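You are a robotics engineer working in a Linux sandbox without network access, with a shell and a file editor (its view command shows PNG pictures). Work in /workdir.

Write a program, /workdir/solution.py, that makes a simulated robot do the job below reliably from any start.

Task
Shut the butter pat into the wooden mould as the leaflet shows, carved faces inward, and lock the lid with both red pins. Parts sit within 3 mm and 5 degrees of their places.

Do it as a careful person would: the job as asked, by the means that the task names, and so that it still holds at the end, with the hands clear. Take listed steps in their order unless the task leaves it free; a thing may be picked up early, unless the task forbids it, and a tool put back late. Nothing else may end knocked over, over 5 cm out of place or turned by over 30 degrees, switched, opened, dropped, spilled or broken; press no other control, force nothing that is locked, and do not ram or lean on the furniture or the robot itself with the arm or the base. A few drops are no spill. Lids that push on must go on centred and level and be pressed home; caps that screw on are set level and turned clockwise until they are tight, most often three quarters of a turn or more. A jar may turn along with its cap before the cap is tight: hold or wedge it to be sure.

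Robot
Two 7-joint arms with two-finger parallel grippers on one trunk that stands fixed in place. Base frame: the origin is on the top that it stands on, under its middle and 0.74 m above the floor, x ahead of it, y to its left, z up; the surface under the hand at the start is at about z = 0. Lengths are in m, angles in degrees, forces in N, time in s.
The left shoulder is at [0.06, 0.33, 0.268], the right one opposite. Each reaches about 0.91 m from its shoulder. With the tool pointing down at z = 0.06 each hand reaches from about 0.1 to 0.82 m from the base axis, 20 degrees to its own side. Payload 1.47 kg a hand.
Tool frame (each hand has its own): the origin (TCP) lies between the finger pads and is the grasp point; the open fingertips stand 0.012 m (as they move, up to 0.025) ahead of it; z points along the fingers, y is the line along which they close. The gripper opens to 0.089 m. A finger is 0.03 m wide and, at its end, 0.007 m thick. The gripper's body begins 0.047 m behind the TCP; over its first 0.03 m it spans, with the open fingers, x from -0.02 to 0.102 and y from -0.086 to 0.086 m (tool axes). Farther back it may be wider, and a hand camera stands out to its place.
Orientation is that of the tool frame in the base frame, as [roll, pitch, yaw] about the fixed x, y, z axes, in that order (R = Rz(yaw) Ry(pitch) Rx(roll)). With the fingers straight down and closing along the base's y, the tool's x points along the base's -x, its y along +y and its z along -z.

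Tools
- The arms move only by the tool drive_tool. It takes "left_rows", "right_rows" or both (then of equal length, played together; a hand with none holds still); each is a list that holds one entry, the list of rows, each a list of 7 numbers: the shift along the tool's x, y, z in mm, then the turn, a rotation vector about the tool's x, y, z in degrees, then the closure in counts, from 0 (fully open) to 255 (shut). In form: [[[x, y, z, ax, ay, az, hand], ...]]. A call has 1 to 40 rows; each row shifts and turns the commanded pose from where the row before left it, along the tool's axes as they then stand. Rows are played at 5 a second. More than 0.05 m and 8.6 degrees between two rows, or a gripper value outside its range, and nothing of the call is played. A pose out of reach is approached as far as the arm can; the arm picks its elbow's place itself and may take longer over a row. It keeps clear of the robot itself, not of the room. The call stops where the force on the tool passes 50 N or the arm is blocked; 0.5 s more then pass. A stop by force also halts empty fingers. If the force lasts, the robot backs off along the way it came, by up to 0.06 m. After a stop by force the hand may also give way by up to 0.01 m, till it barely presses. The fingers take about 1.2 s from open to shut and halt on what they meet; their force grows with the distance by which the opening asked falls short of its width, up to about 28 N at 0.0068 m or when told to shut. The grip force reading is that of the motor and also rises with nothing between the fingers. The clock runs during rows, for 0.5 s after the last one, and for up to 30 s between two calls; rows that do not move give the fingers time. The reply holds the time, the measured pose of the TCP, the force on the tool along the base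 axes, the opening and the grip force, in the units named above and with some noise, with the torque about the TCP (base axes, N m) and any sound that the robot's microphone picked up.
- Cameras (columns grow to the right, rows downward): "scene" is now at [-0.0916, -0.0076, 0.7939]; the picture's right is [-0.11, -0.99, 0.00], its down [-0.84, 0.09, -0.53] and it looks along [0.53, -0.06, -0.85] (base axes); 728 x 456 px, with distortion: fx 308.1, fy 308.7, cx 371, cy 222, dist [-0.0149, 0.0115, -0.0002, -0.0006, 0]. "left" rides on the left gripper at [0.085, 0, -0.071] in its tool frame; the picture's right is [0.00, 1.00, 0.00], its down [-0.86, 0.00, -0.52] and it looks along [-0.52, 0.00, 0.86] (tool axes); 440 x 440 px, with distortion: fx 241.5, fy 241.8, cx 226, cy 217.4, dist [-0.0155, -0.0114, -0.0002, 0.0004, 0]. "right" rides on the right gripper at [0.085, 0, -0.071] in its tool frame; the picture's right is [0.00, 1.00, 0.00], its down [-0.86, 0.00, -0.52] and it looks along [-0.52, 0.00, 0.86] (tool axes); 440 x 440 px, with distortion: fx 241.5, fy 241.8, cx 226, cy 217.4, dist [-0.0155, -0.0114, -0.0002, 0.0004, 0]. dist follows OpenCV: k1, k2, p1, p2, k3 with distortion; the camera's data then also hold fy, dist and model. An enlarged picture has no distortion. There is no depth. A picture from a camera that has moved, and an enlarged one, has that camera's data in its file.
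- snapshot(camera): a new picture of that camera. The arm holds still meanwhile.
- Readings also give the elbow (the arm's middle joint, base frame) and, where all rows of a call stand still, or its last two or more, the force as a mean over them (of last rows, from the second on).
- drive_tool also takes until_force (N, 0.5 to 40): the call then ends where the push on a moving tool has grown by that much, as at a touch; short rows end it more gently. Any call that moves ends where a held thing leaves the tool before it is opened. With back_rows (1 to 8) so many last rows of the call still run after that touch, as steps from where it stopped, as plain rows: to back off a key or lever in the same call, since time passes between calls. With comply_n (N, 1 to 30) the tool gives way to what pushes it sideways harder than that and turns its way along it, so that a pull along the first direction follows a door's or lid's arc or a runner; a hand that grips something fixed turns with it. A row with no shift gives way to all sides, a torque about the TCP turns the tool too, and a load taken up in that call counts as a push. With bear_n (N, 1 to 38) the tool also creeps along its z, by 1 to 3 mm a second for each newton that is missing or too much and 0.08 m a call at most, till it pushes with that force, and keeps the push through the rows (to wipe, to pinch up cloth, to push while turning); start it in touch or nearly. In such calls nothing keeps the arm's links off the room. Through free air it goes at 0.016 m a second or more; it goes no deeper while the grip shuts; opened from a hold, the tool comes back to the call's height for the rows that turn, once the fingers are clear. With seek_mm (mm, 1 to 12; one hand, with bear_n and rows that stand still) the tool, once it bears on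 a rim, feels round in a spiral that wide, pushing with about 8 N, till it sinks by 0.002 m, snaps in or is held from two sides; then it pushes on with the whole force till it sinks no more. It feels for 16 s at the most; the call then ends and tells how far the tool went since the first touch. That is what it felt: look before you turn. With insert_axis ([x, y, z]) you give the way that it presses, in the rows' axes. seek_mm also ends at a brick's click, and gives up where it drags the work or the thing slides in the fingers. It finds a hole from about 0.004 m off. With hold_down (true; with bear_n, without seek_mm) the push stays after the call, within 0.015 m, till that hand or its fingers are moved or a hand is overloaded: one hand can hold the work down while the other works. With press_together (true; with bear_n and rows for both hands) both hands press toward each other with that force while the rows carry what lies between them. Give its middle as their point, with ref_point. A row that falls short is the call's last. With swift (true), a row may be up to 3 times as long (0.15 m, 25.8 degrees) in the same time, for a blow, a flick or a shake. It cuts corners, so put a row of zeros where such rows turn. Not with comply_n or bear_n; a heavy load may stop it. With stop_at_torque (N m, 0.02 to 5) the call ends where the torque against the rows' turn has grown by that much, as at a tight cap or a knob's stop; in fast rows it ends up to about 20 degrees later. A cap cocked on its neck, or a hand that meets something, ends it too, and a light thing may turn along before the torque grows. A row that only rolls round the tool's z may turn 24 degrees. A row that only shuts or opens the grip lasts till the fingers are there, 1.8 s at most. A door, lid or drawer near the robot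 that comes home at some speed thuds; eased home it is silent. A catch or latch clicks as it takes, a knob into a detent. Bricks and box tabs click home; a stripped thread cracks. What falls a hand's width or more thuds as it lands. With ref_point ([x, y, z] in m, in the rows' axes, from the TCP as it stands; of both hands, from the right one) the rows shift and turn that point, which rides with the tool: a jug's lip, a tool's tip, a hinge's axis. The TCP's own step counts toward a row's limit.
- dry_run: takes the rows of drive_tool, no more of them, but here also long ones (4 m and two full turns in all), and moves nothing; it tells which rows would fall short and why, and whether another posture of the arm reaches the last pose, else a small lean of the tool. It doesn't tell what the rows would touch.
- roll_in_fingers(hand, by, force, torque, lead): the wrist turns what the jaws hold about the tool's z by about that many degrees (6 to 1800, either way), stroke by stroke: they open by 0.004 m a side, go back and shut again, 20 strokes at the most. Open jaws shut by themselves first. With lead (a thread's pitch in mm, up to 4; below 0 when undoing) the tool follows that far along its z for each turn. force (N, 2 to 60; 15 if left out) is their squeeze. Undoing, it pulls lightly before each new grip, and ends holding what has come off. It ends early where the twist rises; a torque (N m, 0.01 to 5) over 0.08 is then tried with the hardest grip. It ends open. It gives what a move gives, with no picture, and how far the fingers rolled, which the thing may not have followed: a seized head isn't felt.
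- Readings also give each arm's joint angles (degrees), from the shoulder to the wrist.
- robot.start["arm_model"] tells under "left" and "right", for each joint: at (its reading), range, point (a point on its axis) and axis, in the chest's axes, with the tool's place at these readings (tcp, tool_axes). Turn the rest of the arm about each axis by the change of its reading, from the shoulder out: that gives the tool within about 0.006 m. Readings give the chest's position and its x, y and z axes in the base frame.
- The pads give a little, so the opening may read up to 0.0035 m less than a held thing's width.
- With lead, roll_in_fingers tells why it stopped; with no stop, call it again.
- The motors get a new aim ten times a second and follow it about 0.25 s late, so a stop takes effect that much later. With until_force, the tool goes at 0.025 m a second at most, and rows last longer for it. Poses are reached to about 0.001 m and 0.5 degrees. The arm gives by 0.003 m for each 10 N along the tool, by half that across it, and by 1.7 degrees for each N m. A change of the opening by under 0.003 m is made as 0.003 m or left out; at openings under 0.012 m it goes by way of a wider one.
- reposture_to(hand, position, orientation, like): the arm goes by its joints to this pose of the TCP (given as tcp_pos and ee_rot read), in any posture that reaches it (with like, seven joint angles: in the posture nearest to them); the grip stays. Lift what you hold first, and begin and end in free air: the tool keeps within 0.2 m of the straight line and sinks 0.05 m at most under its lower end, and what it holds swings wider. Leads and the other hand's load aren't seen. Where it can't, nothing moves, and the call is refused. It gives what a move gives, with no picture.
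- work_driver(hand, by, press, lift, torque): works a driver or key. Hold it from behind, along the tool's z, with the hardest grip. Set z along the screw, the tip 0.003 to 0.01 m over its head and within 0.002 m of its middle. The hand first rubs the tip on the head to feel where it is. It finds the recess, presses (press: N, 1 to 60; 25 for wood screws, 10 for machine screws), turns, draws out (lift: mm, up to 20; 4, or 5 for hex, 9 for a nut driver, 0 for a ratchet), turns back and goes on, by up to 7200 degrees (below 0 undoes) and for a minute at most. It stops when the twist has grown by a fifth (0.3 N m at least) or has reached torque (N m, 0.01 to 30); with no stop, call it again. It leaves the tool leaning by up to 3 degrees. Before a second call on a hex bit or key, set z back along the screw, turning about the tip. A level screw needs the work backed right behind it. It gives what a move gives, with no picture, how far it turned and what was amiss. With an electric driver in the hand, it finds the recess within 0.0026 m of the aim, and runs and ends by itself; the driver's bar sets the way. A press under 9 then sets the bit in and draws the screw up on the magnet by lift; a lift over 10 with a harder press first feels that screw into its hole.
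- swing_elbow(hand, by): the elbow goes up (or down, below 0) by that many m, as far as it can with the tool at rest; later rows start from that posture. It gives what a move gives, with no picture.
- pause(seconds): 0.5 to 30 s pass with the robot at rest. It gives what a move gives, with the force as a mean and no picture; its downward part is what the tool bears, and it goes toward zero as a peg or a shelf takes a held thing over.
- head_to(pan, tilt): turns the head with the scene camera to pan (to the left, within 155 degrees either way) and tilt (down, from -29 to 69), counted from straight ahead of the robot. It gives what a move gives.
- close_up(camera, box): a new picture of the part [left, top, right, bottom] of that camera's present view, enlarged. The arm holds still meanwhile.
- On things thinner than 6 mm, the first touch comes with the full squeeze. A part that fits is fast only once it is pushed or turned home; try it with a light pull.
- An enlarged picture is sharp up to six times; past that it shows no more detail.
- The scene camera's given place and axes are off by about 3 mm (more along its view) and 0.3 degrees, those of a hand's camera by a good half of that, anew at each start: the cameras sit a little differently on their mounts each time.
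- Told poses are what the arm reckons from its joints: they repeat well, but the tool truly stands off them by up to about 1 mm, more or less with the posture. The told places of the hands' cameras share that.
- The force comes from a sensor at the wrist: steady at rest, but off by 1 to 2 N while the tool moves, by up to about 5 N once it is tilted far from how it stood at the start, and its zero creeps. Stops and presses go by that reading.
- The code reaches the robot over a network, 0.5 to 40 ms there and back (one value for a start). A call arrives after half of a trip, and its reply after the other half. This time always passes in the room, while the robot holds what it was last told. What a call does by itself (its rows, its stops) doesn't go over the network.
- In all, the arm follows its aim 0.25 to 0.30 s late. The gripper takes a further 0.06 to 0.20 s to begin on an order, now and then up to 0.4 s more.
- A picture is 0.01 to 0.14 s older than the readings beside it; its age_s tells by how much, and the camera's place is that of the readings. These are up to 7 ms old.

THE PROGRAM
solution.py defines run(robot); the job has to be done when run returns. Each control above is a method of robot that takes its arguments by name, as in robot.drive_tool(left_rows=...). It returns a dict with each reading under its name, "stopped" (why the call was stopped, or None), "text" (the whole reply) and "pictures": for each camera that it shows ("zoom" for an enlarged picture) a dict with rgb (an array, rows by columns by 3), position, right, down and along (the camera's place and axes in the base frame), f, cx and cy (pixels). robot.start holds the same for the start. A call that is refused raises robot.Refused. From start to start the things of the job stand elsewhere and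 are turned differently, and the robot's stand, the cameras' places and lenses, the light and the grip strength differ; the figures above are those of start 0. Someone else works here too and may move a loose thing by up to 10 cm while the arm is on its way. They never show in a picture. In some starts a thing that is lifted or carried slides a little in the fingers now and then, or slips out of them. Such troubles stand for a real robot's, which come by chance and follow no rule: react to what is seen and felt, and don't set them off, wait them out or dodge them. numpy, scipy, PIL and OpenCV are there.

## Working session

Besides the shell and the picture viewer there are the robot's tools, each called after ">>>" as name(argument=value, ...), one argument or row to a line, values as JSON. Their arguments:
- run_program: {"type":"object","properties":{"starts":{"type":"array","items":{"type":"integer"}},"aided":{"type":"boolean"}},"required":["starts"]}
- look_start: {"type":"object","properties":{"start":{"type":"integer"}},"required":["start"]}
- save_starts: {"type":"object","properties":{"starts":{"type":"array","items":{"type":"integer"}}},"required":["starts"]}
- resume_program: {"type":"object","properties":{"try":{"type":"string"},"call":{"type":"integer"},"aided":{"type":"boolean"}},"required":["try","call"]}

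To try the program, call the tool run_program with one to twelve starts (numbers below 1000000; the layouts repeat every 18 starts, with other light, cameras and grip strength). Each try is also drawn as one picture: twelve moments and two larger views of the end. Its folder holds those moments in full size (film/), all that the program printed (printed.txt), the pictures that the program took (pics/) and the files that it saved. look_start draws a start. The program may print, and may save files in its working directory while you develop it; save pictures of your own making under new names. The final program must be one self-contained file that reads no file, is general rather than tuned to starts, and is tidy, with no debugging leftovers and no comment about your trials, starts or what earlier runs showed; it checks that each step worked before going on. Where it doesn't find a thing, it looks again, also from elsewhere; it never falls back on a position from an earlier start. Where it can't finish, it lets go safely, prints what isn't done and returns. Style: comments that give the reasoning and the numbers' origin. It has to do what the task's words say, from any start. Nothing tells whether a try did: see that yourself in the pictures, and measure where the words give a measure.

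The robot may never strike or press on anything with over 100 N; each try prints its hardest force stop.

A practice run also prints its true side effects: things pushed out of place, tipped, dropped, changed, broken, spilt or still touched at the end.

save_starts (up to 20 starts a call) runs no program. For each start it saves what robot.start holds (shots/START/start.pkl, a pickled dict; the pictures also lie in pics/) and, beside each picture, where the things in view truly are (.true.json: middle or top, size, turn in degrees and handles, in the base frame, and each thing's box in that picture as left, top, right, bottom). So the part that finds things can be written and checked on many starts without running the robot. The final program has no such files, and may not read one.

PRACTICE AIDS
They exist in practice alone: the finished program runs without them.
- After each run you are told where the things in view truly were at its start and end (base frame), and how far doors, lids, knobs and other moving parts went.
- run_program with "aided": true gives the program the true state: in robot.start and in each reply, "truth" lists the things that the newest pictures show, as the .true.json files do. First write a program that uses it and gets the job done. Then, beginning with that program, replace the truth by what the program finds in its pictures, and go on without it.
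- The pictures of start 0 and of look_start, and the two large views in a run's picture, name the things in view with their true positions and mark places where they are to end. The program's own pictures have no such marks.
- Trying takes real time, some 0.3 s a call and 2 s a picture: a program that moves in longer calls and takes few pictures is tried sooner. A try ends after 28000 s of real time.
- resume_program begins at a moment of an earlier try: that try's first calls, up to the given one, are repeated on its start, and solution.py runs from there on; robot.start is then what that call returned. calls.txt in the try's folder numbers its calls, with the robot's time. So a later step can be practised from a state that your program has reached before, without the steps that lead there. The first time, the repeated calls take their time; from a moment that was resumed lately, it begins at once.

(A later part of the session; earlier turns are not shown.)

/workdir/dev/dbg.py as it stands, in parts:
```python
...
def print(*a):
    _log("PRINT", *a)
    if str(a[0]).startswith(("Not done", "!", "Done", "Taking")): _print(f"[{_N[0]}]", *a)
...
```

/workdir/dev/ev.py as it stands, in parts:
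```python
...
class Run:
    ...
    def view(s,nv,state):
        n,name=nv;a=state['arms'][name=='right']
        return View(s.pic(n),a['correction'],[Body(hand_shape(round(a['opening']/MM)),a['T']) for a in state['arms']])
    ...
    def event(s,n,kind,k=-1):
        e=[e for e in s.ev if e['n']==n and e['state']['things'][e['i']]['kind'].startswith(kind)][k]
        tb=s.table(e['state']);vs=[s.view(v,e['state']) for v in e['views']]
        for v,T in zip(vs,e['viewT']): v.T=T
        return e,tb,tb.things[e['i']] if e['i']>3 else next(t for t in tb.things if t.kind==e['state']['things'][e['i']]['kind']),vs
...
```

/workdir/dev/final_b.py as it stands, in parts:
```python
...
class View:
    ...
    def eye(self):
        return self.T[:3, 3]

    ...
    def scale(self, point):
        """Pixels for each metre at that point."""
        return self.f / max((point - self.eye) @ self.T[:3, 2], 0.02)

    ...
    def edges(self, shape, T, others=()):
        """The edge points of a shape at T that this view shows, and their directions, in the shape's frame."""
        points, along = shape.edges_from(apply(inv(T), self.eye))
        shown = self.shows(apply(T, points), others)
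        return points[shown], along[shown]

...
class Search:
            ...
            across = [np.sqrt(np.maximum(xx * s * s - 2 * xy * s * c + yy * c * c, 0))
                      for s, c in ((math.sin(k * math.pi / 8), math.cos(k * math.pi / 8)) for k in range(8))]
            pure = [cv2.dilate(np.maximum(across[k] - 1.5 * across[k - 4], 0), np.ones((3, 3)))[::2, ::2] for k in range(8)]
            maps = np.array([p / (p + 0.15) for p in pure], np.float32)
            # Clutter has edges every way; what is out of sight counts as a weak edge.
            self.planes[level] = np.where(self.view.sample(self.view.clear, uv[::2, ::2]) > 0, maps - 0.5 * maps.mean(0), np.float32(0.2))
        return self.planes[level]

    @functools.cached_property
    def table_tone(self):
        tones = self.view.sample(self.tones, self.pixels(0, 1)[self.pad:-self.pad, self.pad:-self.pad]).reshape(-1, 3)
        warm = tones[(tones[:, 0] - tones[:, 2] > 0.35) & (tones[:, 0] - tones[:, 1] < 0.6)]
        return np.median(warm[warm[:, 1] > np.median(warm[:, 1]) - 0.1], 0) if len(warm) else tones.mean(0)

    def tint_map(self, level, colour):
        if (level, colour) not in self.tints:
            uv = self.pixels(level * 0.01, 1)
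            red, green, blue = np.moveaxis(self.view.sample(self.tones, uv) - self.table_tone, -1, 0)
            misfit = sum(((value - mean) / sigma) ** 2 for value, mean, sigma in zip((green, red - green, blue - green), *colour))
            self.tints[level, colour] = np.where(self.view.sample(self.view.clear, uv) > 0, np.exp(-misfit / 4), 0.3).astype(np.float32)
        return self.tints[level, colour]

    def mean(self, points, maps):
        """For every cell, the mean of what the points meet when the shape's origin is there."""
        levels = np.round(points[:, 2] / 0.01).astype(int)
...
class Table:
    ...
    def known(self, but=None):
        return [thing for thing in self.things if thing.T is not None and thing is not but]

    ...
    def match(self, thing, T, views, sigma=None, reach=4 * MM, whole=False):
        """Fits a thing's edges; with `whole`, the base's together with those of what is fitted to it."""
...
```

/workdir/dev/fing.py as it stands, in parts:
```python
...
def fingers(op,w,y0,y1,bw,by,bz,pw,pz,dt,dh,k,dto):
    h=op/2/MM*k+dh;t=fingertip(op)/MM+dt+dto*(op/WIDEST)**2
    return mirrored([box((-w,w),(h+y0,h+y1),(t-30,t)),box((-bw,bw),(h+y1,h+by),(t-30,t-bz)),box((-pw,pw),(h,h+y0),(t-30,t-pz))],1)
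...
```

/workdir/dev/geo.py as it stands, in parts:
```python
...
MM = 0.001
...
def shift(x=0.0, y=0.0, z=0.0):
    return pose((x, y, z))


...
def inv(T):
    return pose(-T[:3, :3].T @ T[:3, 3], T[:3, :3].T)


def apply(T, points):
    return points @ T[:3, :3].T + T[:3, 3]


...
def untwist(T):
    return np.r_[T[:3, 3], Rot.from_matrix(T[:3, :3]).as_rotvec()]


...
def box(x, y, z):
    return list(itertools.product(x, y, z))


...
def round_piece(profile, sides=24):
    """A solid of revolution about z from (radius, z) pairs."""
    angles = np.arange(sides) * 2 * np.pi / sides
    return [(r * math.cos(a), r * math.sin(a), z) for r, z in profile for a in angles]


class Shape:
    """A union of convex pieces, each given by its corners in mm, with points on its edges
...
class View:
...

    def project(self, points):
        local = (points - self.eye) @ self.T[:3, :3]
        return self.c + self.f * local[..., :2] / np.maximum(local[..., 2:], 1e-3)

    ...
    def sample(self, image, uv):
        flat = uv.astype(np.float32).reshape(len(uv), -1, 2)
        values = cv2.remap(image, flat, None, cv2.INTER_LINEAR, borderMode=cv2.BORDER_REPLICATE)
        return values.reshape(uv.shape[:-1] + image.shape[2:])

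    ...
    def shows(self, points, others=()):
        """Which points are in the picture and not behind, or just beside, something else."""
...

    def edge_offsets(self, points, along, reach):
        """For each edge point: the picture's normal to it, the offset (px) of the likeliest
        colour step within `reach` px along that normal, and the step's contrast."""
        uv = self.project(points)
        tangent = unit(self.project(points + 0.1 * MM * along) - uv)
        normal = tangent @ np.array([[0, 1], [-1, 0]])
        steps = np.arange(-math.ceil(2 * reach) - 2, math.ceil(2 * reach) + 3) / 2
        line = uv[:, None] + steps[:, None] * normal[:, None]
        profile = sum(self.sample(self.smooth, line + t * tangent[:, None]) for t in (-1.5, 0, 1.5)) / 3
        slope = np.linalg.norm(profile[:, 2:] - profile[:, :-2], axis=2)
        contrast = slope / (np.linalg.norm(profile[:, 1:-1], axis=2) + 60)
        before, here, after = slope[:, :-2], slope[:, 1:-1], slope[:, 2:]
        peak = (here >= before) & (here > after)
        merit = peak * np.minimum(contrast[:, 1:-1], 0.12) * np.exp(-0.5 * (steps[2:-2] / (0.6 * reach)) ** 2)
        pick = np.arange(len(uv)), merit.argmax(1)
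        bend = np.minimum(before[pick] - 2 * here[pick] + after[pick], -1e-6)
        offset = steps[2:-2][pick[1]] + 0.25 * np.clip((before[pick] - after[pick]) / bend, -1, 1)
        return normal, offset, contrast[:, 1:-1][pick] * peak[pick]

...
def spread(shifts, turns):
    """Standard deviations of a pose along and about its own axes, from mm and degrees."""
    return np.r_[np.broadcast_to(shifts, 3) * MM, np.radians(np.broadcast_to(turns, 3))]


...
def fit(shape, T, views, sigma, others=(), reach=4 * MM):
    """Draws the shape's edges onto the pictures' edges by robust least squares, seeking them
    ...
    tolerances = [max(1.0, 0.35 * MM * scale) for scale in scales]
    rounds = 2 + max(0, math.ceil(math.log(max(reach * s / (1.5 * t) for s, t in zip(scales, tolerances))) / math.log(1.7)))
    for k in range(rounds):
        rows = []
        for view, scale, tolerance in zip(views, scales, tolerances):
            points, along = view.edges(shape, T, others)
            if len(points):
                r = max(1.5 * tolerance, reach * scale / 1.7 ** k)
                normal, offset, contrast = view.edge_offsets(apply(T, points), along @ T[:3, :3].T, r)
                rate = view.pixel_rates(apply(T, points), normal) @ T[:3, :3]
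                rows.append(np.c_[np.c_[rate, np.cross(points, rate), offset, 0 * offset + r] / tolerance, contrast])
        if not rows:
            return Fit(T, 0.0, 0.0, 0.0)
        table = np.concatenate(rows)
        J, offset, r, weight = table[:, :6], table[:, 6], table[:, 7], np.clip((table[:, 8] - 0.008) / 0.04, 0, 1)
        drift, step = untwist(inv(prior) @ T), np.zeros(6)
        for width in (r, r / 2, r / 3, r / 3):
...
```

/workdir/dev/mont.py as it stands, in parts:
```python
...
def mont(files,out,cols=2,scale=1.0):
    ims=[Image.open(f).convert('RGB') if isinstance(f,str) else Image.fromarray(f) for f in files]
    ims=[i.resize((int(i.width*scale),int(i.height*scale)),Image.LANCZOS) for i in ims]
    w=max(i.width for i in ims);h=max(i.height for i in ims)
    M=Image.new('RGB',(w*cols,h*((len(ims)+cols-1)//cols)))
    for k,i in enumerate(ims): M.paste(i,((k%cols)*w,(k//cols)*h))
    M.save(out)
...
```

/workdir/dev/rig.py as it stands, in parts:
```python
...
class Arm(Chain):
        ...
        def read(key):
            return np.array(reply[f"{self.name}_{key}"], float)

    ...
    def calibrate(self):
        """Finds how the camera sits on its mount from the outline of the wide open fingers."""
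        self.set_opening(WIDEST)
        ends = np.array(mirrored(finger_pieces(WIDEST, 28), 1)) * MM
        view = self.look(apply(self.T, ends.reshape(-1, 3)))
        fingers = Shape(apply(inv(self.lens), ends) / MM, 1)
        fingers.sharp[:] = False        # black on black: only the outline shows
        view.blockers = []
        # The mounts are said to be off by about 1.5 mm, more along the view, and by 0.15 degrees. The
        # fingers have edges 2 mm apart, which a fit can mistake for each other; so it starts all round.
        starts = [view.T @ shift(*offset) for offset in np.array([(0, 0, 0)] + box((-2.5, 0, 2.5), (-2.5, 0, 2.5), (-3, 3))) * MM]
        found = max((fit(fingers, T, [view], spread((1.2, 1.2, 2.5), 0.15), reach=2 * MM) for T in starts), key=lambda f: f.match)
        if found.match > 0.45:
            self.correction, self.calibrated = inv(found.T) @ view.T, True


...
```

View /workdir/pics/a.png

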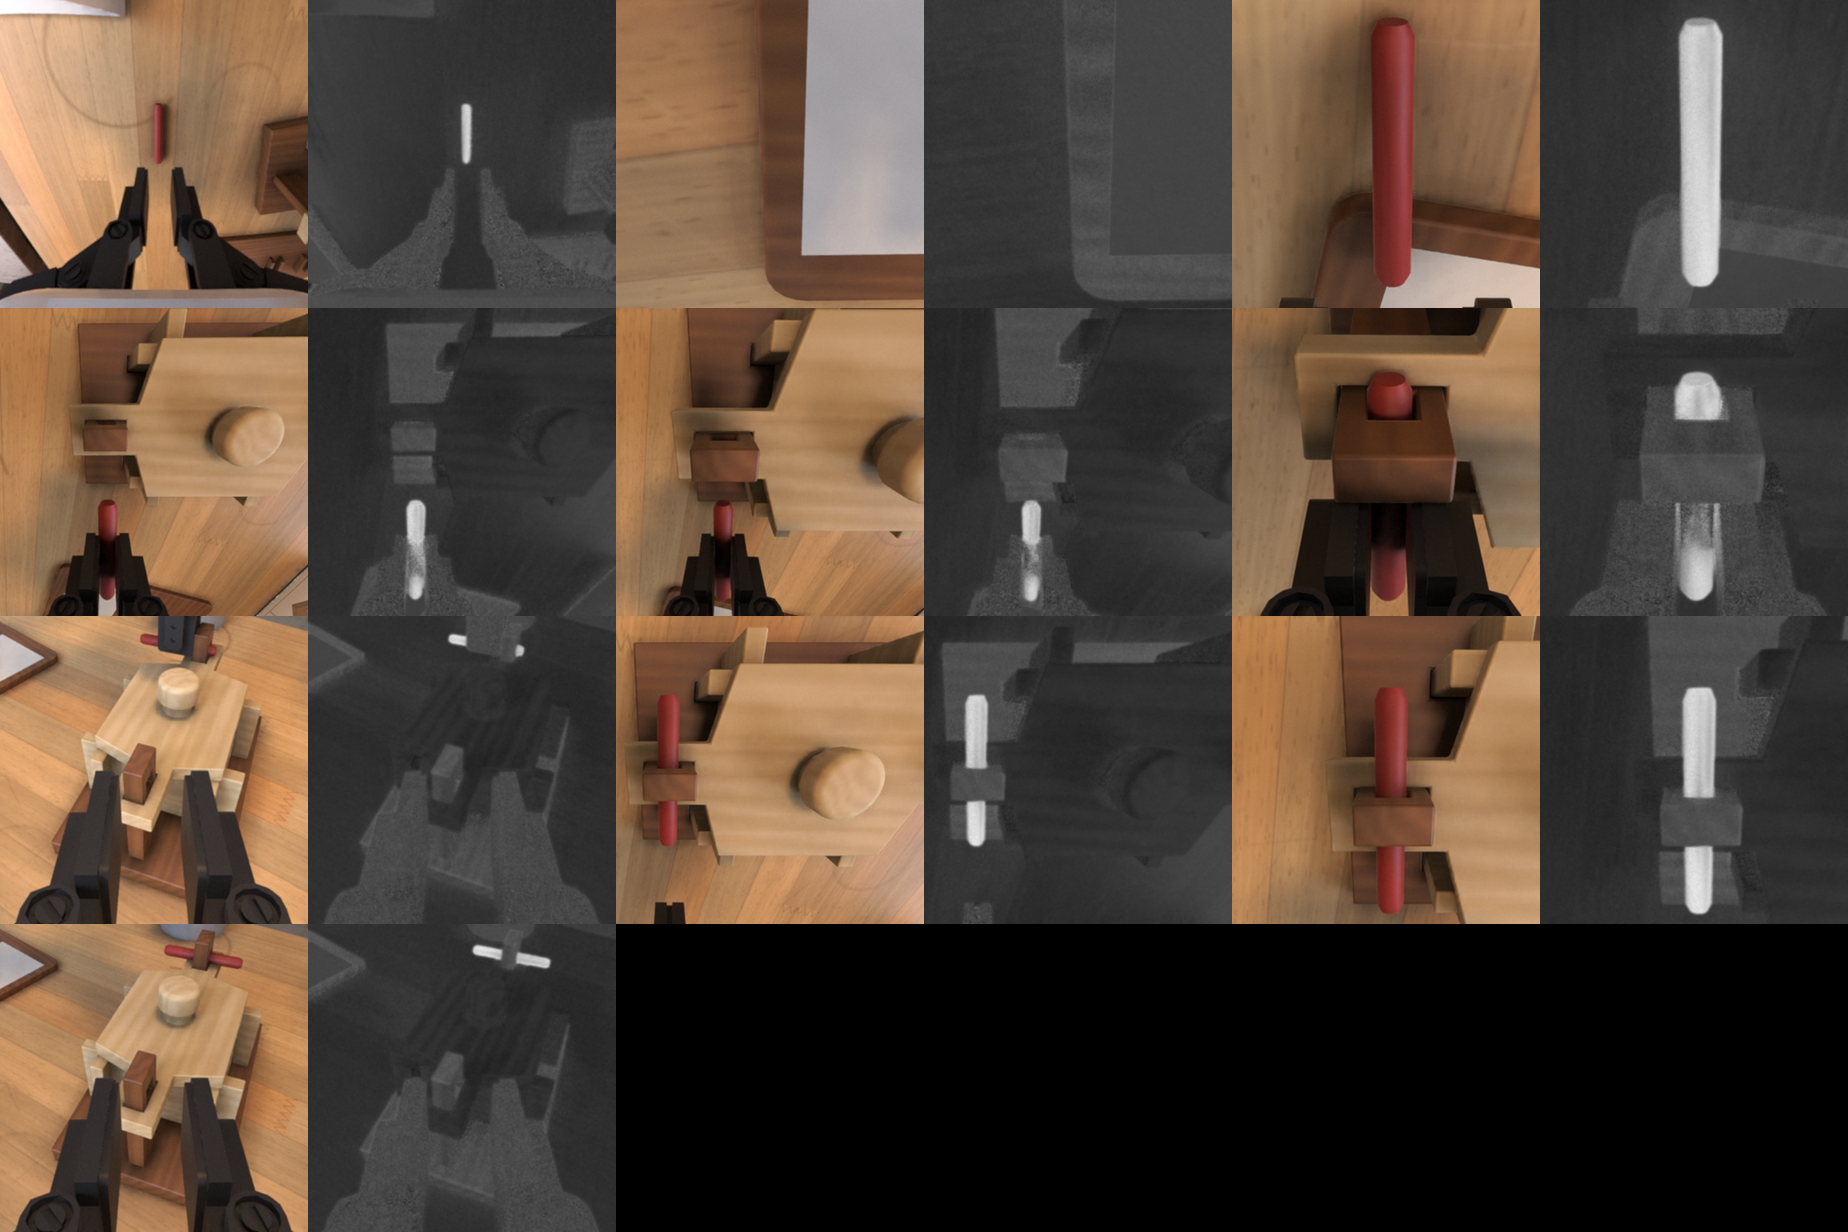

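```bash
cd /workdir/dev && sed -n '/^class Shape/,/^class Body/p' geo.py; sed -n 40,61p parts.py
```

```text
class Shape:
    """A union of convex pieces, each given by its corners in mm, with points on its edges
    every `spacing` mm. Its sharp edges are rounded with the radius `rounding`."""

    def __init__(self, pieces, spacing=2.5, rounding=0.0):
        self.hulls = [ConvexHull(np.array(piece, float) * MM) for piece in pieces]
        faces = [np.unique(h.equations.round(7), axis=0) for h in self.hulls]
        self.planes = np.concatenate(faces)
        self.first = np.cumsum([0] + [len(f) for f in faces[:-1]])
        self.corners = np.concatenate([h.points for h in self.hulls])
        self.low, self.high = self.corners.min(0), self.corners.max(0)
        self.middle = (self.low + self.high) / 2
        self.radius = np.linalg.norm(self.corners - self.middle, axis=1).max()
        if spacing:
            self._sample_edges(spacing * MM, rounding * MM)

    def distance(self, points):
        """A lower bound of the distance to the shape; negative inside it."""
        d = points @ self.planes[:, :3].T + self.planes[:, 3]
        return np.maximum.reduceat(d, self.first, axis=-1).min(-1)

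    def hides(self, eye, points, grow):
        """Which points the shape, grown by `grow`, hides from the eye."""
        height = self.planes[:, :3] @ eye + self.planes[:, 3] - grow
        rate = (points - eye) @ self.planes[:, :3].T
        rate[rate == 0] = 1e-12
        t = -height / rate
        enter = np.maximum.reduceat(np.where(rate < 0, t, 0), self.first, axis=1)
        leave = np.minimum.reduceat(np.where(rate > 0, t, 1), self.first, axis=1)
        return (np.maximum(enter, 0) < np.minimum(leave, 1)).any(1)

    def _sample_edges(self, spacing, rounding):
        rows = []
        for hull in self.hulls:
            for i, neighbours in enumerate(hull.neighbors):
                for j in neighbours[neighbours > i]:
                    n1, n2 = hull.equations[i, :3], hull.equations[j, :3]
                    if n1 @ n2 > 0.9999:
                        continue
                    a, b = hull.points[np.intersect1d(hull.simplices[i], hull.simplices[j])]
                    length = np.linalg.norm(b - a)
                    count = max(1, round(length / spacing))
                    rows += [(a + (b - a) * (k + 0.5) / count, (b - a) / length, n1, n2) for k in range(count)]
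        points, along, n1, n2 = np.array(rows).transpose(1, 0, 2)
        # Where pieces join, the solid fills half or all of a small ring round the seam: that is no edge.
        angles = (np.arange(24) + 0.37) * 2 * np.pi / 24
        ring = np.cos(angles)[:, None, None] * n1 + np.sin(angles)[:, None, None] * np.cross(along, n1)
        solid = np.array([self.distance(points + 0.3 * MM * offset) < 0 for offset in ring])
        filled, sharp = solid.mean(0), (n1 * n2).sum(1) < 0.6
        real = np.where(sharp, (abs(filled - 0.5) > 0.1) & (filled < 0.9), filled < 0.55)
        real[cKDTree(points).query_pairs(0.1 * MM, output_type="ndarray")[:, 1]] = False
        self.points, self.along, self.n1, self.n2, self.sharp = (a[real] for a in (points, along, n1, n2, sharp))
        self.outward = unit(np.where(solid[..., None], 0, ring).sum(0)[real])
        self.rounding = rounding * (sharp & (filled < 0.5))[real, None]

    def edges_from(self, eye):
        """The edge points that show from the eye, as outline or as crease, and their directions."""
        ray = unit(eye - self.points)
        c1, c2 = (ray * self.n1).sum(1), (ray * self.n2).sum(1)
        outline, crease = c1 * c2 <= 0, self.sharp & (np.minimum(c1, c2) > 0.08)
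        shown = np.flatnonzero((outline | crease) & (abs((ray * self.along).sum(1)) < 0.985))
        shown = shown[~self.hides(eye, (self.points + 0.3 * MM * self.outward)[shown], -0.05 * MM)]
        # A rounded edge is a piece of a cylinder: an outline where the ray grazes it, else a crease down its middle.
        grazed = unit(np.cross(self.along, ray))
        grazed *= np.sign((grazed * self.outward).sum(1, keepdims=True))
        axis = self.points - self.rounding * (self.n1 + self.n2) / (1 + (self.n1 * self.n2).sum(1, keepdims=True))
        points = axis + self.rounding * np.where(outline[:, None], grazed, self.outward)
        return points[shown], self.along[shown]


class Body:
    return [plate, box((-33, 33), (-33, 33), (0, 10))] + knob + mirrored(ear, 0)


def board_pieces():
    """The board with its square of paper and two cradles for each pin."""
    cradle = (((-12, -5.6), 26), ((-5.6, 5.6), 22), ((5.6, 12), 26))
    cradles = [box((x + a, x + b), (y - 3, y + 3), (10, top)) for x in CRADLES for y in (-88, -42) for (a, b), top in cradle]
    return [tray(120, 130), box((-110, -20), (-110, -20), (10, 10.5))] + cradles


SHAPES = {
    "base": Shape(base_pieces(), rounding=ROUNDING),
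    "tall side": Shape(side_pieces((0, 37), (37, 68)), 2, ROUNDING),
    "low side": Shape(side_pieces((31.4, 60), (0, 31.4)), 2, ROUNDING),
    "butter": Shape([round_piece([(25.2, 0), (27.2, 0.8), (28, 2.8), (28, 43.2), (27.2, 45.2), (25.2, 46)], 48)]),
    "lid": Shape(lid_pieces(), rounding=ROUNDING),
    "pin": Shape([np.array(round_piece([(3.5, -35), (5, -32), (5, 32), (3.5, 35)]))[:, [2, 0, 1]]], 1),
    "rack": Shape([tray(90, 130)] + [box((-28, 28), (y + 6 * s, y + 12 * s), (10, 22)) for y in SLOTS for s in (1, -1)], 4, ROUNDING),
    "board": Shape(board_pieces(), 4, ROUNDING),
    "leaflet": Shape([box((-210, 210), (-96, 96), (0, 1)),
                      [(x, y, z) for x in (-210, 210) for y, z in ((-96.5, 0), (-95, 0), (56, 265), (57.5, 265))]], 8),
}
```

```bash
cd /workdir && python3 - <<'E'
def sub(f,old,new):
    s=open(f).read();assert s.count(old)==1,(f,old,s.count(old));open(f,'w').write(s.replace(old,new))
G='dev/geo.py'
sub(G,'''    every `spacing` mm. Its sharp edges are rounded with the radius `rounding`."""

    def __init__(self, pieces, spacing=2.5, rounding=0.0):
''','''    every `spacing` mm. Its sharp edges are rounded with the radius `rounding`. Without
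    `creases` only its outline shows in a picture; a `red` one is seen by its colour alone."""

    def __init__(self, pieces, spacing=2.5, rounding=0.0, creases=True, red=False):
        self.creases, self.red = creases, red
''')
sub(G,'''self.sharp & (np.minimum(c1, c2) > 0.08)''','''self.creases & self.sharp & (np.minimum(c1, c2) > 0.08)''')
sub(G,'''    def project(self, points):
        local = (points - self.eye)''','''    @functools.cached_property
    def redness(self):
        """Red and blue against green. Shadows and gloss don't show in this; a pin is 0.45 above the
        table, dark wood only 0.1. It is scaled to give a pin's outline the contrast of a good edge."""
        red, green, blue = np.moveaxis(np.log(self.rgb + np.float32(15)), -1, 0)
        return 30 * cv2.GaussianBlur((red + blue) / 2 - green, (0, 0), 0.8)[..., None]

    def project(self, points):
        local = (points - self.eye)''')
sub(G,'''    def edge_offsets(self, points, along, reach):''','''    def edge_offsets(self, points, along, reach, red):''')
sub(G,'''sum(self.sample(self.smooth, line + t''','''sum(self.sample(self.redness if red else self.smooth, line + t''')
sub(G,'''along @ T[:3, :3].T, r)''','''along @ T[:3, :3].T, r, shape.red)''')
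sub('dev/parts.py','''[:, [2, 0, 1]]], 1),''','''[:, [2, 0, 1]]], 1, creases=False, red=True),''')
R='dev/rig.py'
sub(R,'''        fingers = Shape(apply(inv(self.lens), ends) / MM, 1)
        fingers.sharp[:] = False        # black on black: only the outline shows
''','''        fingers = Shape(apply(inv(self.lens), ends) / MM, 1, creases=False)        # black on black
''')
s=open(R).read()
old=s[s.index("        # The mounts are said to be off"):s.index("        if found.match > 0.45:")]
sub(R,old,'''        # The mounts are said to be off by about 1.5 mm, more along the view, and by 0.15 degrees. The fingers
        # have edges 2 mm apart, which a fit can mistake for each other; so it starts all round, three times that far.
        starts = [view.T @ shift(*offset) for offset in np.array(box(range(-4, 5, 2), range(-4, 5, 2), range(-9, 10, 3))) * MM]
        found = max((fit(fingers, T, [view], spread((1.2, 1.2, 2.5), 0.15), reach=1.5 * MM) for T in starts), key=lambda f: f.match)
''')
E
grep -n "functools" dev/geo.py | head -2; grep -n "edge_offsets" dev/*.py | grep -v final_ | cut -c1-80
cd dev; cat > r7.py <<'E'
from ev import *
import geo
old=Shape([np.array(round_piece([(3.5, -35), (5, -32), (5, 32), (3.5, 35)]))[:, [2, 0, 1]]], 1)
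for name in sys.argv[1:]:
    R=Run(name);last={}
    for e in R.ev:
        if e['state']['things'][e['i']]['kind']=='pin' and e['views'][0]: last.setdefault(e['n'],[]).append(e)
    for n,es in last.items():
        k=len(es)-1 if len(es)<40 and es[-1]['match']>.5 else int(np.argmax([e['match'] for e in es]))
        e,tb,th,views=R.event(n,'pin',k);a,kw=e['args']
        fn=tb.match(th,e['T0'],views,*a,**kw);th.shape=old;fo=tb.match(th,e['T0'],views,*a,**kw)
        d=untwist(inv(fo.T)@fn.T)*[1e3,1e3,1e3,57,57,57]
        st=[kk[1] for kk in R.log['states'] if kk[0]<=n][-1]
        print(name[-8:],n,st[:8].ljust(8),len(views),'old %.2f new %.2f'%(fo.merit,fn.merit),d[:3].round(1),d[4:].round(1),flush=True)
E
python3 r7.py 025_start121 025_start114 | head -120
```

```text
17:import functools
214:    @functools.cached_property
dev/dims.py:16:            p,al_=v.edges(S,T,others);i=p;pts=apply(T,p);n,off,c=
dev/fing.py:25:            pts=S.points[i];n,off,c=v.edge_offsets(pts,S.along[i]
dev/geo.py:259:    def edge_offsets(self, points, along, reach, red):
dev/geo.py:311:                normal, offset, contrast = view.edge_offsets(appl
dev/t3.py:7:    n,off,c=v.edge_offsets(apply(T,pts),al@T[:3,:3].T,12)
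start121 241 search   1 old 0.63 new 0.00 [ 1.6 -5.2  0.2] [-0.  -0.2]
start121 243 choose   1 old 0.68 new 0.85 [ 0.6 -0.1 -0.1] [-0.1  0.8]
start121 254 hover    1 old 0.86 new 0.72 [0.4 0.  0.3] [-0.  -0.5]
start121 257 hover    1 old 0.82 new 0.72 [ 0.3 -0.1  0.1] [-0.  -0.5]
start121 260 hover    1 old 0.86 new 0.70 [ 0.2 -0.1 -0.1] [-0.  -0.4]
start121 386 hover    1 old 0.87 new 0.70 [-0.4  0.   0.4] [ 0.  -0.2]
start121 387 hover    1 old 0.93 new 0.72 [-0.   0.  -0.3] [-0.1 -0. ]
start121 389 hover    1 old 0.90 new 0.67 [-0.2  0.   0.4] [ 0.  -0.1]
start121 390 hover    1 old 0.93 new 0.69 [ 0.2  0.  -0.6] [ 0.  -0.1]
start121 392 hover    1 old 0.89 new 0.62 [-0.2  0.1  0. ] [ 0.1 -0.1]
start121 393 pick     1 old 0.87 new 0.67 [ 0.3 -0.  -0.5] [ 0.  -0.2]
start121 405 measure  2 old 0.85 new 0.78 [-0.1  0.2 -0. ] [-0.3 -0.3]
start121 410 measure  3 old 0.90 new 0.75 [-0.1  0.  -0.1] [-0.2 -0.1]
start121 420 measure  3 old 0.84 new 0.68 [ 0.1 -0.   0.3] [-0.3  0. ]
start121 427 measure  3 old 0.94 new 0.78 [-0.  -0.   0.1] [-0.3 -0.1]
start121 434 withdraw 3 old 0.86 new 0.65 [-0.  0. -0.] [0.3 0.1]
start121 439 choose   3 old 0.96 new 0.80 [ 0.   0.1 -0.1] [0.3 0.2]
start121 447 hover    1 old 0.86 new 0.71 [-0.2 -0.1  0.7] [0.  0.1]
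start121 448 hover    1 old 0.94 new 0.69 [ 0.  -0.  -0.7] [-0. -0.]
start121 450 hover    1 old 0.85 new 0.69 [ 0.  -0.1  0.3] [0.  0.2]
start121 451 hover    1 old 0.92 new 0.69 [ 0.  -0.  -0.2] [-0. -0.]
start121 453 hover    1 old 0.87 new 0.65 [ 0.1  0.  -0.2] [ 0.1 -0.1]
start121 454 pick     1 old 0.90 new 0.66 [ 0.2 -0.  -0.4] [ 0. -0.]
start121 466 measure  2 old 0.71 new 0.63 [ 0.7  0.5 -0.4] [-0.1 -0.5]
start121 471 measure  3 old 0.85 new 0.74 [0.1 0.  0.3] [-0.5 -0.1]
start121 481 measure  3 old 0.88 new 0.74 [0.  0.  0.4] [-0.7  0.1]
start121 488 measure  3 old 0.89 new 0.75 [-0.1  0.   0.4] [-1.6 -0.4]
start121 495 withdraw 3 old 0.90 new 0.75 [ 0.1  0.1 -0. ] [0.  0.2]
start121 500 look_twi 3 old 0.96 new 0.79 [ 0.1  0.2 -0.1] [0.1 0.2]
start121 508 look_twi 2 old 0.92 new 0.67 [ 0.2  0.3 -0.7] [0.1 0.3]
start114 369 hover    1 old 0.79 new 0.75 [-0.1  0.5  0.6] [ 0.  -0.2]
start114 370 hover    1 old 0.92 new 0.73 [-0.3 -0.3 -0.7] [ 0.1 -0.1]
start114 372 hover    1 old 0.78 new 0.77 [-0.5  0.1 -0.3] [-0.3  0.1]
start114 373 hover    1 old 0.91 new 0.73 [-0.2 -0.2 -0.5] [ 0.2 -0.1]
start114 375 hover    1 old 0.85 new 0.73 [ 0.   0.2 -0. ] [-0.2 -0.1]
start114 376 pick     1 old 0.92 new 0.72 [-0.3 -0.2 -0.5] [ 0.2 -0.1]
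start114 386 measure  2 old 0.82 new 0.48 [-0.5 -0.7 -0.8] [-0.7  1. ]
start114 391 measure  3 old 0.77 new 0.60 [-0.3 -0.6 -0.7] [-0.9  1.1]
start114 401 measure  3 old 0.90 new 0.79 [-0.1  0.1  0. ] [-0.1 -0.1]
start114 408 measure  3 old 0.96 new 0.79 [-0.1  0.   0. ] [-0.5  0.3]
start114 415 withdraw 3 old 0.93 new 0.72 [-0.  -0.  -0.3] [-0.1  0.2]
start114 420 choose   3 old 0.90 new 0.76 [ 0.   0.1 -0.1] [0.2 0. ]
start114 428 hover    1 old 0.67 new 0.36 [-0.7 -0.4 -0.5] [-0.1 -0.4]
start114 429 hover    1 old 0.91 new 0.76 [-0.1 -0.1 -0.2] [-0.2  0.1]
start114 431 hover    1 old 0.77 new 0.74 [-0.1  0.2  0.1] [-0.2 -0.3]
start114 432 hover    1 old 0.91 new 0.74 [-0.2 -0.2 -0.3] [0. 0.]
start114 434 hover    1 old 0.78 new 0.72 [-0.2  0.2  0.2] [-0.3 -0.3]
start114 435 pick     1 old 0.91 new 0.73 [-0.2 -0.2 -0.3] [ 0.1 -0. ]
start114 447 measure  2 old 0.87 new 0.57 [-0.3 -0.  -0.2] [-1.  -0.1]
start114 452 measure  3 old 0.83 new 0.50 [0.1 0.1 0.6] [ 0.4 -0.4]
start114 462 measure  3 old 0.82 new 0.62 [0.6 0.2 0.8] [-0.5 -0.3]
start114 469 measure  3 old 0.96 new 0.68 [-0.1  0.  -0.6] [-0.8  0.2]
start114 476 withdraw 3 old 0.96 new 0.66 [ 0.  -0.  -0.4] [0.8 0.3]
start114 481 look_twi 3 old 0.96 new 0.70 [0.  0.2 0.2] [-1.3 -0.1]
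start114 489 look_twi 2 old 0.92 new 0.80 [ 0.4  0.  -0. ] [ 0.9 -0.1]
```

```bash
cd /workdir/dev; cat > r8.py <<'E'
from ev import *
old=Shape([np.array(round_piece([(3.5, -35), (5, -32), (5, 32), (3.5, 35)]))[:, [2, 0, 1]]], 1)
ims=[]
for name,n in [('025_start114',386),('025_start114',452),('025_start114',428),('025_start114',476),('025_start121',392),('025_start121',508)]:
    R=Run(name);e,tb,th,views=R.event(n,'pin',-1);a,kw=e['args'];f=tb.match(th,e['T'],views,*a,**kw)
    for v in views:
        p,al=v.edges(th.shape,f.T,tb.known(th));nn,off,c=v.edge_offsets(apply(f.T,p),al@f.T[:3,:3].T,3,True)
        print(name,n,len(p),round(v.scale(f.T[:3,3])*MM,1),np.percentile(c,[10,25,50,75,90]).round(3)*100,np.percentile(abs(off),[25,50,75,90]))
        c0=v.project(f.T[None,:3,3])[0];r=int(45*MM*v.scale(f.T[:3,3]));g=np.dstack([((v.redness[...,0]/30+.15)*400).clip(0,255).astype(np.uint8)]*3)
        for im in (v.rgb,g):
            k=300/(2*r);M=np.c_[k*np.eye(2),150-k*c0];o=cv2.warpAffine(im,M,(300,300))
            for u in v.project(apply(f.T,p))[::2]: o[int(np.clip(round(k*(u[1]-c0[1])+150),0,299)),int(np.clip(round(k*(u[0]-c0[0])+150),0,299))]=(0,255,0)
            ims.append(o)
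mont(ims,'/workdir/pics/a.png',6,1)
E
python3 r8.py
```

```text
025_start114 386 114 2.5 [1.3 2.5 3.6 4.8 5. ] [0.18 0.85 1.54 2.02]
025_start114 386 89 2.6 [5.2 5.5 5.7 5.9 6.1] [0.07 1.   1.57 2.38]
025_start114 452 113 2.5 [0.3 2.3 3.1 4.2 4.5] [0.26 0.56 1.16 2.24]
025_start114 452 102 5.7 [0.9 1.3 2.6 3.8 4.4] [0.19 0.56 1.08 1.66]
025_start114 452 72 1.6 [4.3 4.8 5.2 5.3 5.4] [0.09 0.59 1.37 1.71]
025_start114 428 129 1.3 [0.3 0.4 0.6 3.3 3.8] [0.14 0.52 1.09 1.78]
025_start114 476 115 3.9 [2.7 3.1 3.5 4.1 4.4] [0.21 0.41 1.12 1.71]
025_start114 476 115 4.5 [2.5 2.9 3.6 4.1 4.4] [0.16 0.44 0.93 1.43]
025_start114 476 132 1.7 [4.6 5.  5.3 5.7 5.9] [0.24 0.76 1.33 1.7 ]
025_start121 392 163 1.6 [2.9 3.1 3.3 3.4 3.6] [0.12 0.31 0.78 1.49]
025_start121 508 118 1.7 [3.1 3.6 4.2 4.9 5.1] [0.12 0.37 1.06 1.6 ]
025_start121 508 118 1.9 [3.6 3.9 4.6 5.3 5.4] [0.12 0.28 0.86 1.58]
```

View /workdir/pics/a.png

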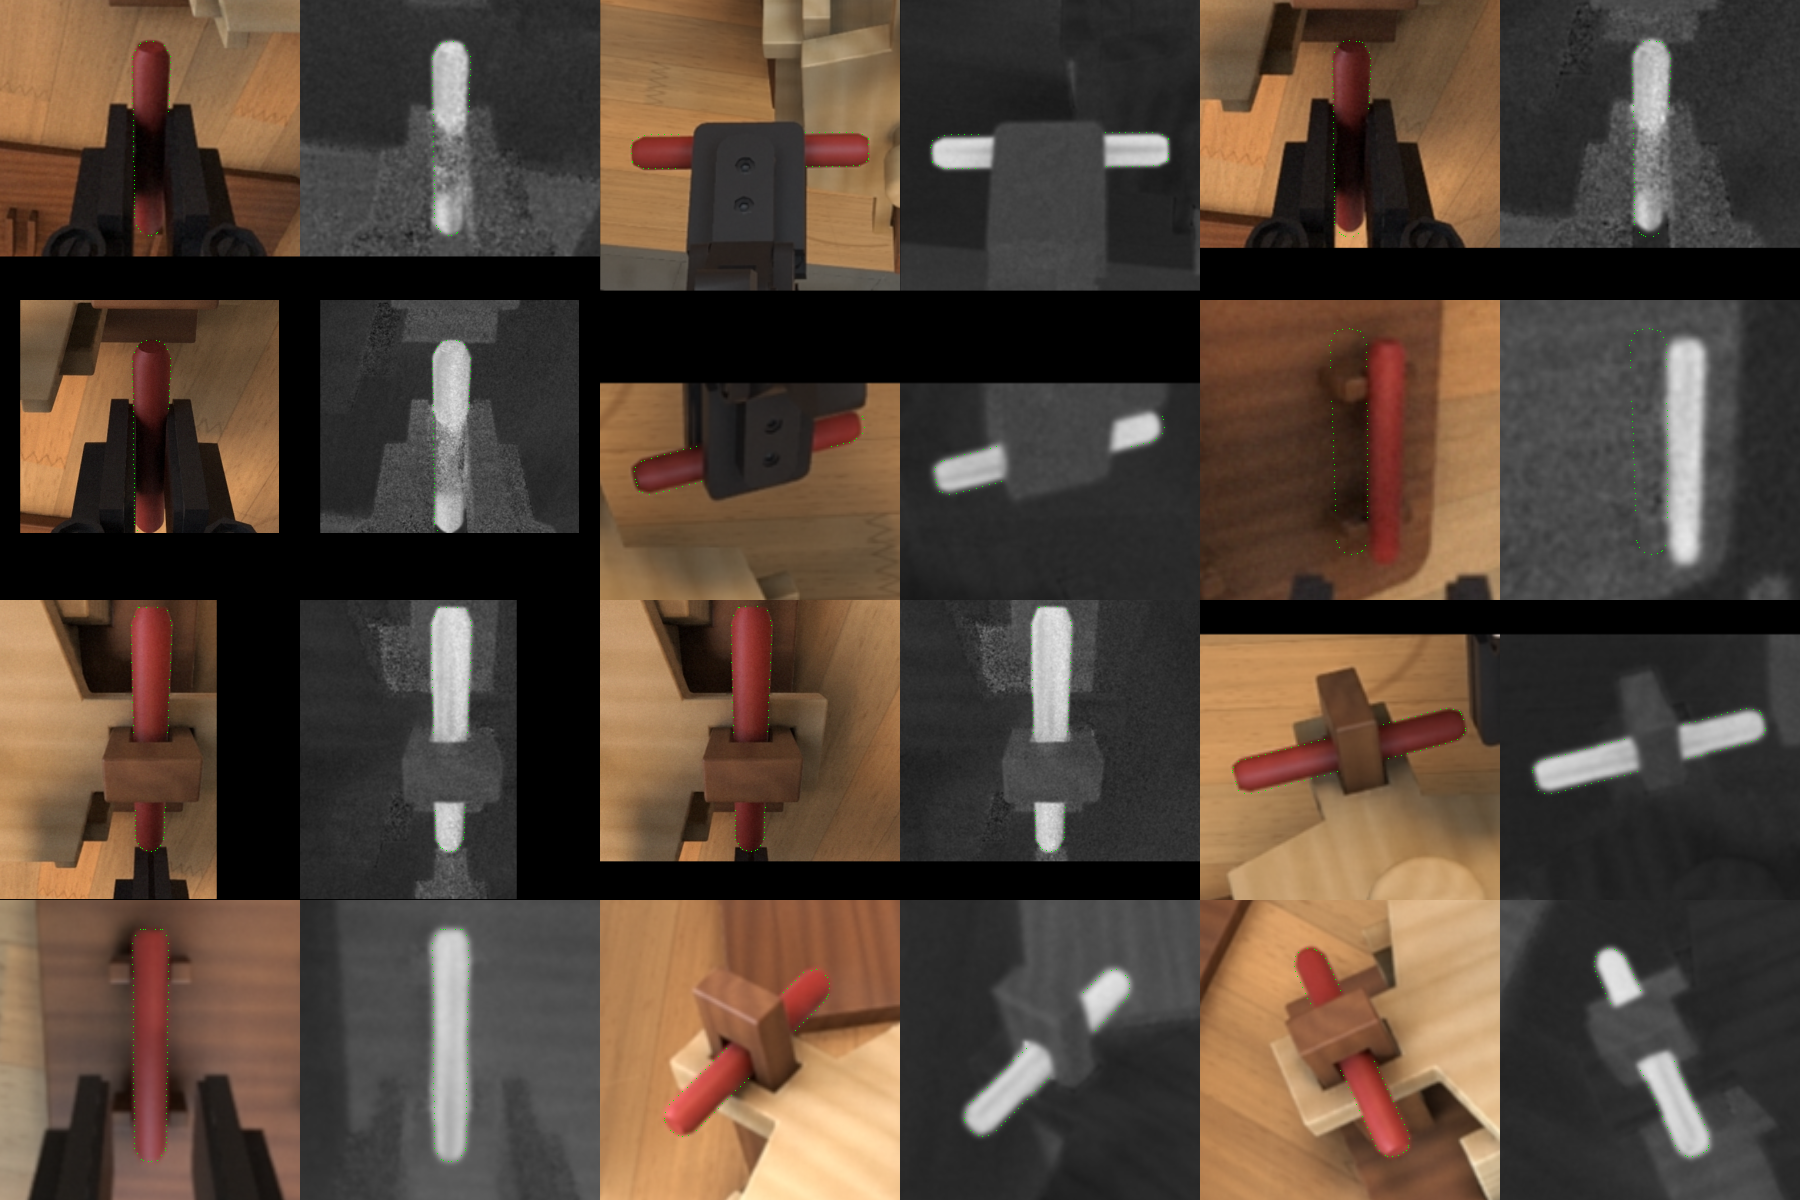

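```bash
cd /workdir && python3 - <<'E'
def sub(f,old,new):
    s=open(f).read();assert s.count(old)==1,(f,old,s.count(old));open(f,'w').write(s.replace(old,new))
G='dev/geo.py';s=open(G).read()
sub(G,s[s.index("    @functools.cached_property\n    def redness"):s.index("    def project(self, points):\n        local = (points - self.eye)")],'')
sub(G,'''self.redness if red else self.smooth''','self.smooth')
sub(G,'''along, reach, red):''','''along, reach, hues):''')
sub(G,'''slope = np.linalg.norm(profile[:, 2:] - profile[:, :-2], axis=2)''','''slope = np.linalg.norm((profile[:, 2:] - profile[:, :-2]) @ hues, axis=2)''')
sub(G,'r, shape.red)','r, shape.hues)')
sub(G,'''creases=True, red=False):
        self.creases, self.red = creases, red''','''creases=True, hues=np.eye(3)):
        self.creases, self.hues = creases, hues''')
sub(G,'''only its outline shows in a picture; a `red` one is seen by its colour alone."""''','''only its outline shows in a picture. It is seen by these mixes of red, green and blue: `hues`."""''')
sub('dev/parts.py','creases=False, red=True)','creases=False, hues=REDNESS)')
sub('dev/parts.py','''SHAPES = {
''','''# In red and blue against green a pin stands out four times as much as any wood, and neither its gloss nor its shadow shows.
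REDNESS = np.array([[0.6], [-1.2], [0.6]])
SHAPES = {
''')
E
cd dev; python3 r7.py 025_start121 025_start114 | head -120; python3 r4.py | sed -n 3,10p
```

```text
start121 241 search   1 old 0.63 new 0.00 [ 1.5 -4.7  0.2] [0.  0.6]
start121 243 choose   1 old 0.68 new 0.93 [ 0.1 -0.6 -0.5] [-0.1  1.2]
start121 254 hover    1 old 0.86 new 0.88 [ 0.2 -0.3 -0.2] [-0.  -0.3]
start121 257 hover    1 old 0.82 new 0.87 [ 0.1 -0.5 -0.4] [-0.  -0.1]
start121 260 hover    1 old 0.86 new 0.85 [ 0.  -0.4 -0.3] [0. 0.]
start121 386 hover    1 old 0.87 new 0.91 [-0.1  0.1 -0.1] [ 0.  -0.2]
start121 387 hover    1 old 0.93 new 0.91 [ 0.   0.  -0.2] [-0.1 -0. ]
start121 389 hover    1 old 0.90 new 0.91 [-0.   0.1 -0.2] [ 0.  -0.2]
start121 390 hover    1 old 0.93 new 0.89 [ 0.2  0.  -0.4] [-0. -0.]
start121 392 hover    1 old 0.89 new 0.89 [ 0.1  0.1 -0.4] [ 0.1 -0.2]
start121 393 pick     1 old 0.87 new 0.84 [ 0.2  0.  -0.4] [ 0.  -0.1]
start121 405 measure  2 old 0.85 new 0.77 [-0.1  0.1  0.1] [-0.3 -0.2]
start121 410 measure  3 old 0.90 new 0.72 [-0.   0.   0.1] [-0.3 -0.1]
start121 420 measure  3 old 0.84 new 0.74 [ 0.1 -0.   0.2] [-0.3  0. ]
start121 427 measure  3 old 0.94 new 0.80 [ 0.  -0.1  0.1] [-0.1 -0. ]
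start121 434 withdraw 3 old 0.86 new 0.72 [0.  0.1 0. ] [-0.2  0.1]
start121 439 choose   3 old 0.96 new 0.87 [0.  0.  0.1] [-0.1  0.1]
start121 447 hover    1 old 0.86 new 0.91 [-0.   0.   0.1] [-0.  -0.1]
start121 448 hover    1 old 0.94 new 0.91 [ 0.   0.  -0.4] [-0.1 -0. ]
start121 450 hover    1 old 0.85 new 0.90 [ 0.   0.  -0.3] [0.  0.1]
start121 451 hover    1 old 0.92 new 0.90 [ 0.  -0.  -0.2] [-0.1  0. ]
start121 453 hover    1 old 0.87 new 0.89 [ 0.2  0.1 -0.5] [ 0.1 -0.1]
start121 454 pick     1 old 0.90 new 0.88 [ 0.3  0.  -0.4] [ 0. -0.]
start121 466 measure  2 old 0.71 new 0.68 [ 0.5  0.4 -0.1] [-0.7 -0.6]
start121 471 measure  3 old 0.85 new 0.78 [ 0.  -0.   0.2] [-0.5 -0. ]
start121 481 measure  3 old 0.88 new 0.85 [-0.  0.  0.] [0.  0.1]
start121 488 measure  3 old 0.89 new 0.85 [-0.  -0.1  0.7] [-1.7 -0.1]
start121 495 withdraw 3 old 0.90 new 0.83 [-0.  0.  0.] [0.1 0.1]
start121 500 look_twi 3 old 0.96 new 0.90 [-0.  0.  0.] [0.1 0.1]
start121 508 look_twi 2 old 0.92 new 0.85 [ 0.2  0.2 -0.3] [0.5 0.2]
start114 369 hover    1 old 0.79 new 0.92 [-0.8 -0.1 -0.4] [-0.1 -0.1]
start114 370 hover    1 old 0.92 new 0.87 [-0.3 -0.2 -0.5] [ 0.1 -0.1]
start114 372 hover    1 old 0.78 new 0.91 [-1.  -0.4 -1. ] [-0.3  0. ]
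start114 373 hover    1 old 0.91 new 0.88 [-0.3 -0.2 -0.5] [ 0.2 -0.1]
start114 375 hover    1 old 0.85 new 0.88 [-0.4 -0.1 -0.4] [-0.1  0.1]
start114 376 pick     1 old 0.92 new 0.85 [-0.3 -0.2 -0.5] [ 0.2 -0.1]
start114 386 measure  2 old 0.82 new 0.71 [-0.2 -0.5 -0.5] [-0.7  0.9]
start114 391 measure  3 old 0.77 new 0.72 [-0.2 -0.5 -0.5] [-0.8  1.1]
start114 401 measure  3 old 0.90 new 0.82 [-0. -0.  0.] [0.  0.1]
start114 408 measure  3 old 0.96 new 0.88 [ 0. -0.  0.] [-0.4  0.1]
start114 415 withdraw 3 old 0.93 new 0.83 [ 0.  -0.  -0.2] [-0.3  0.1]
start114 420 choose   3 old 0.90 new 0.83 [ 0.  -0.  -0.1] [0.  0.1]
start114 428 hover    1 old 0.67 new 0.41 [-1.3 -0.4 -0.4] [-0.1 -0.3]
start114 429 hover    1 old 0.91 new 0.83 [-0.1 -0.1 -0.2] [-0.1  0.1]
start114 431 hover    1 old 0.77 new 0.87 [-0.5 -0.4 -0.5] [-0.2  0.1]
start114 432 hover    1 old 0.91 new 0.78 [-0.2 -0.2 -0.3] [ 0.1 -0. ]
start114 434 hover    1 old 0.78 new 0.83 [-0.6 -0.4 -0.4] [-0.1  0. ]
start114 435 pick     1 old 0.91 new 0.79 [-0.2 -0.2 -0.3] [ 0.1 -0. ]
start114 447 measure  2 old 0.87 new 0.75 [-0.2 -0.1 -0. ] [-0.2  0.1]
start114 452 measure  3 old 0.83 new 0.67 [-0.1  0.   0.1] [ 0.5 -0.1]
start114 462 measure  3 old 0.82 new 0.78 [-0.1  0.  -0. ] [ 0.4 -0. ]
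start114 469 measure  3 old 0.96 new 0.86 [ 0.  -0.   0.3] [-0.4  0.1]
start114 476 withdraw 3 old 0.96 new 0.82 [ 0.  -0.  -0.2] [0.7 0.1]
start114 481 look_twi 3 old 0.96 new 0.91 [-0.   0.  -0.2] [-0.2  0. ]
start114 489 look_twi 2 old 0.92 new 0.86 [0.1 0.  0.1] [ 0.4 -0.1]
584 right m0.95 q0.89 s1.00 (521.1,104.2,4.3 y90.0 t1.0)
589 left m0.76 q0.66 s1.00 (518.3,99.9,4.8 y90.1 t0.0)
665 right m0.98 q0.91 s1.00 (519.0,99.4,4.4 y90.0 t0.1)
668 right m0.94 q0.88 s1.00 (520.8,100.1,4.0 y89.8 t0.5)
687 right m0.93 q0.85 s1.00 (521.0,103.4,4.4 y89.7 t0.9)
692 left m0.77 q0.66 s1.00 (518.2,100.3,4.7 y89.4 t0.1)
694 left m0.81 q0.70 s1.00 (519.3,102.6,4.9 y89.8 t0.0)
0.7025018691476224 (525.0,97.4,-7.8 y90.4 t0.8)
```

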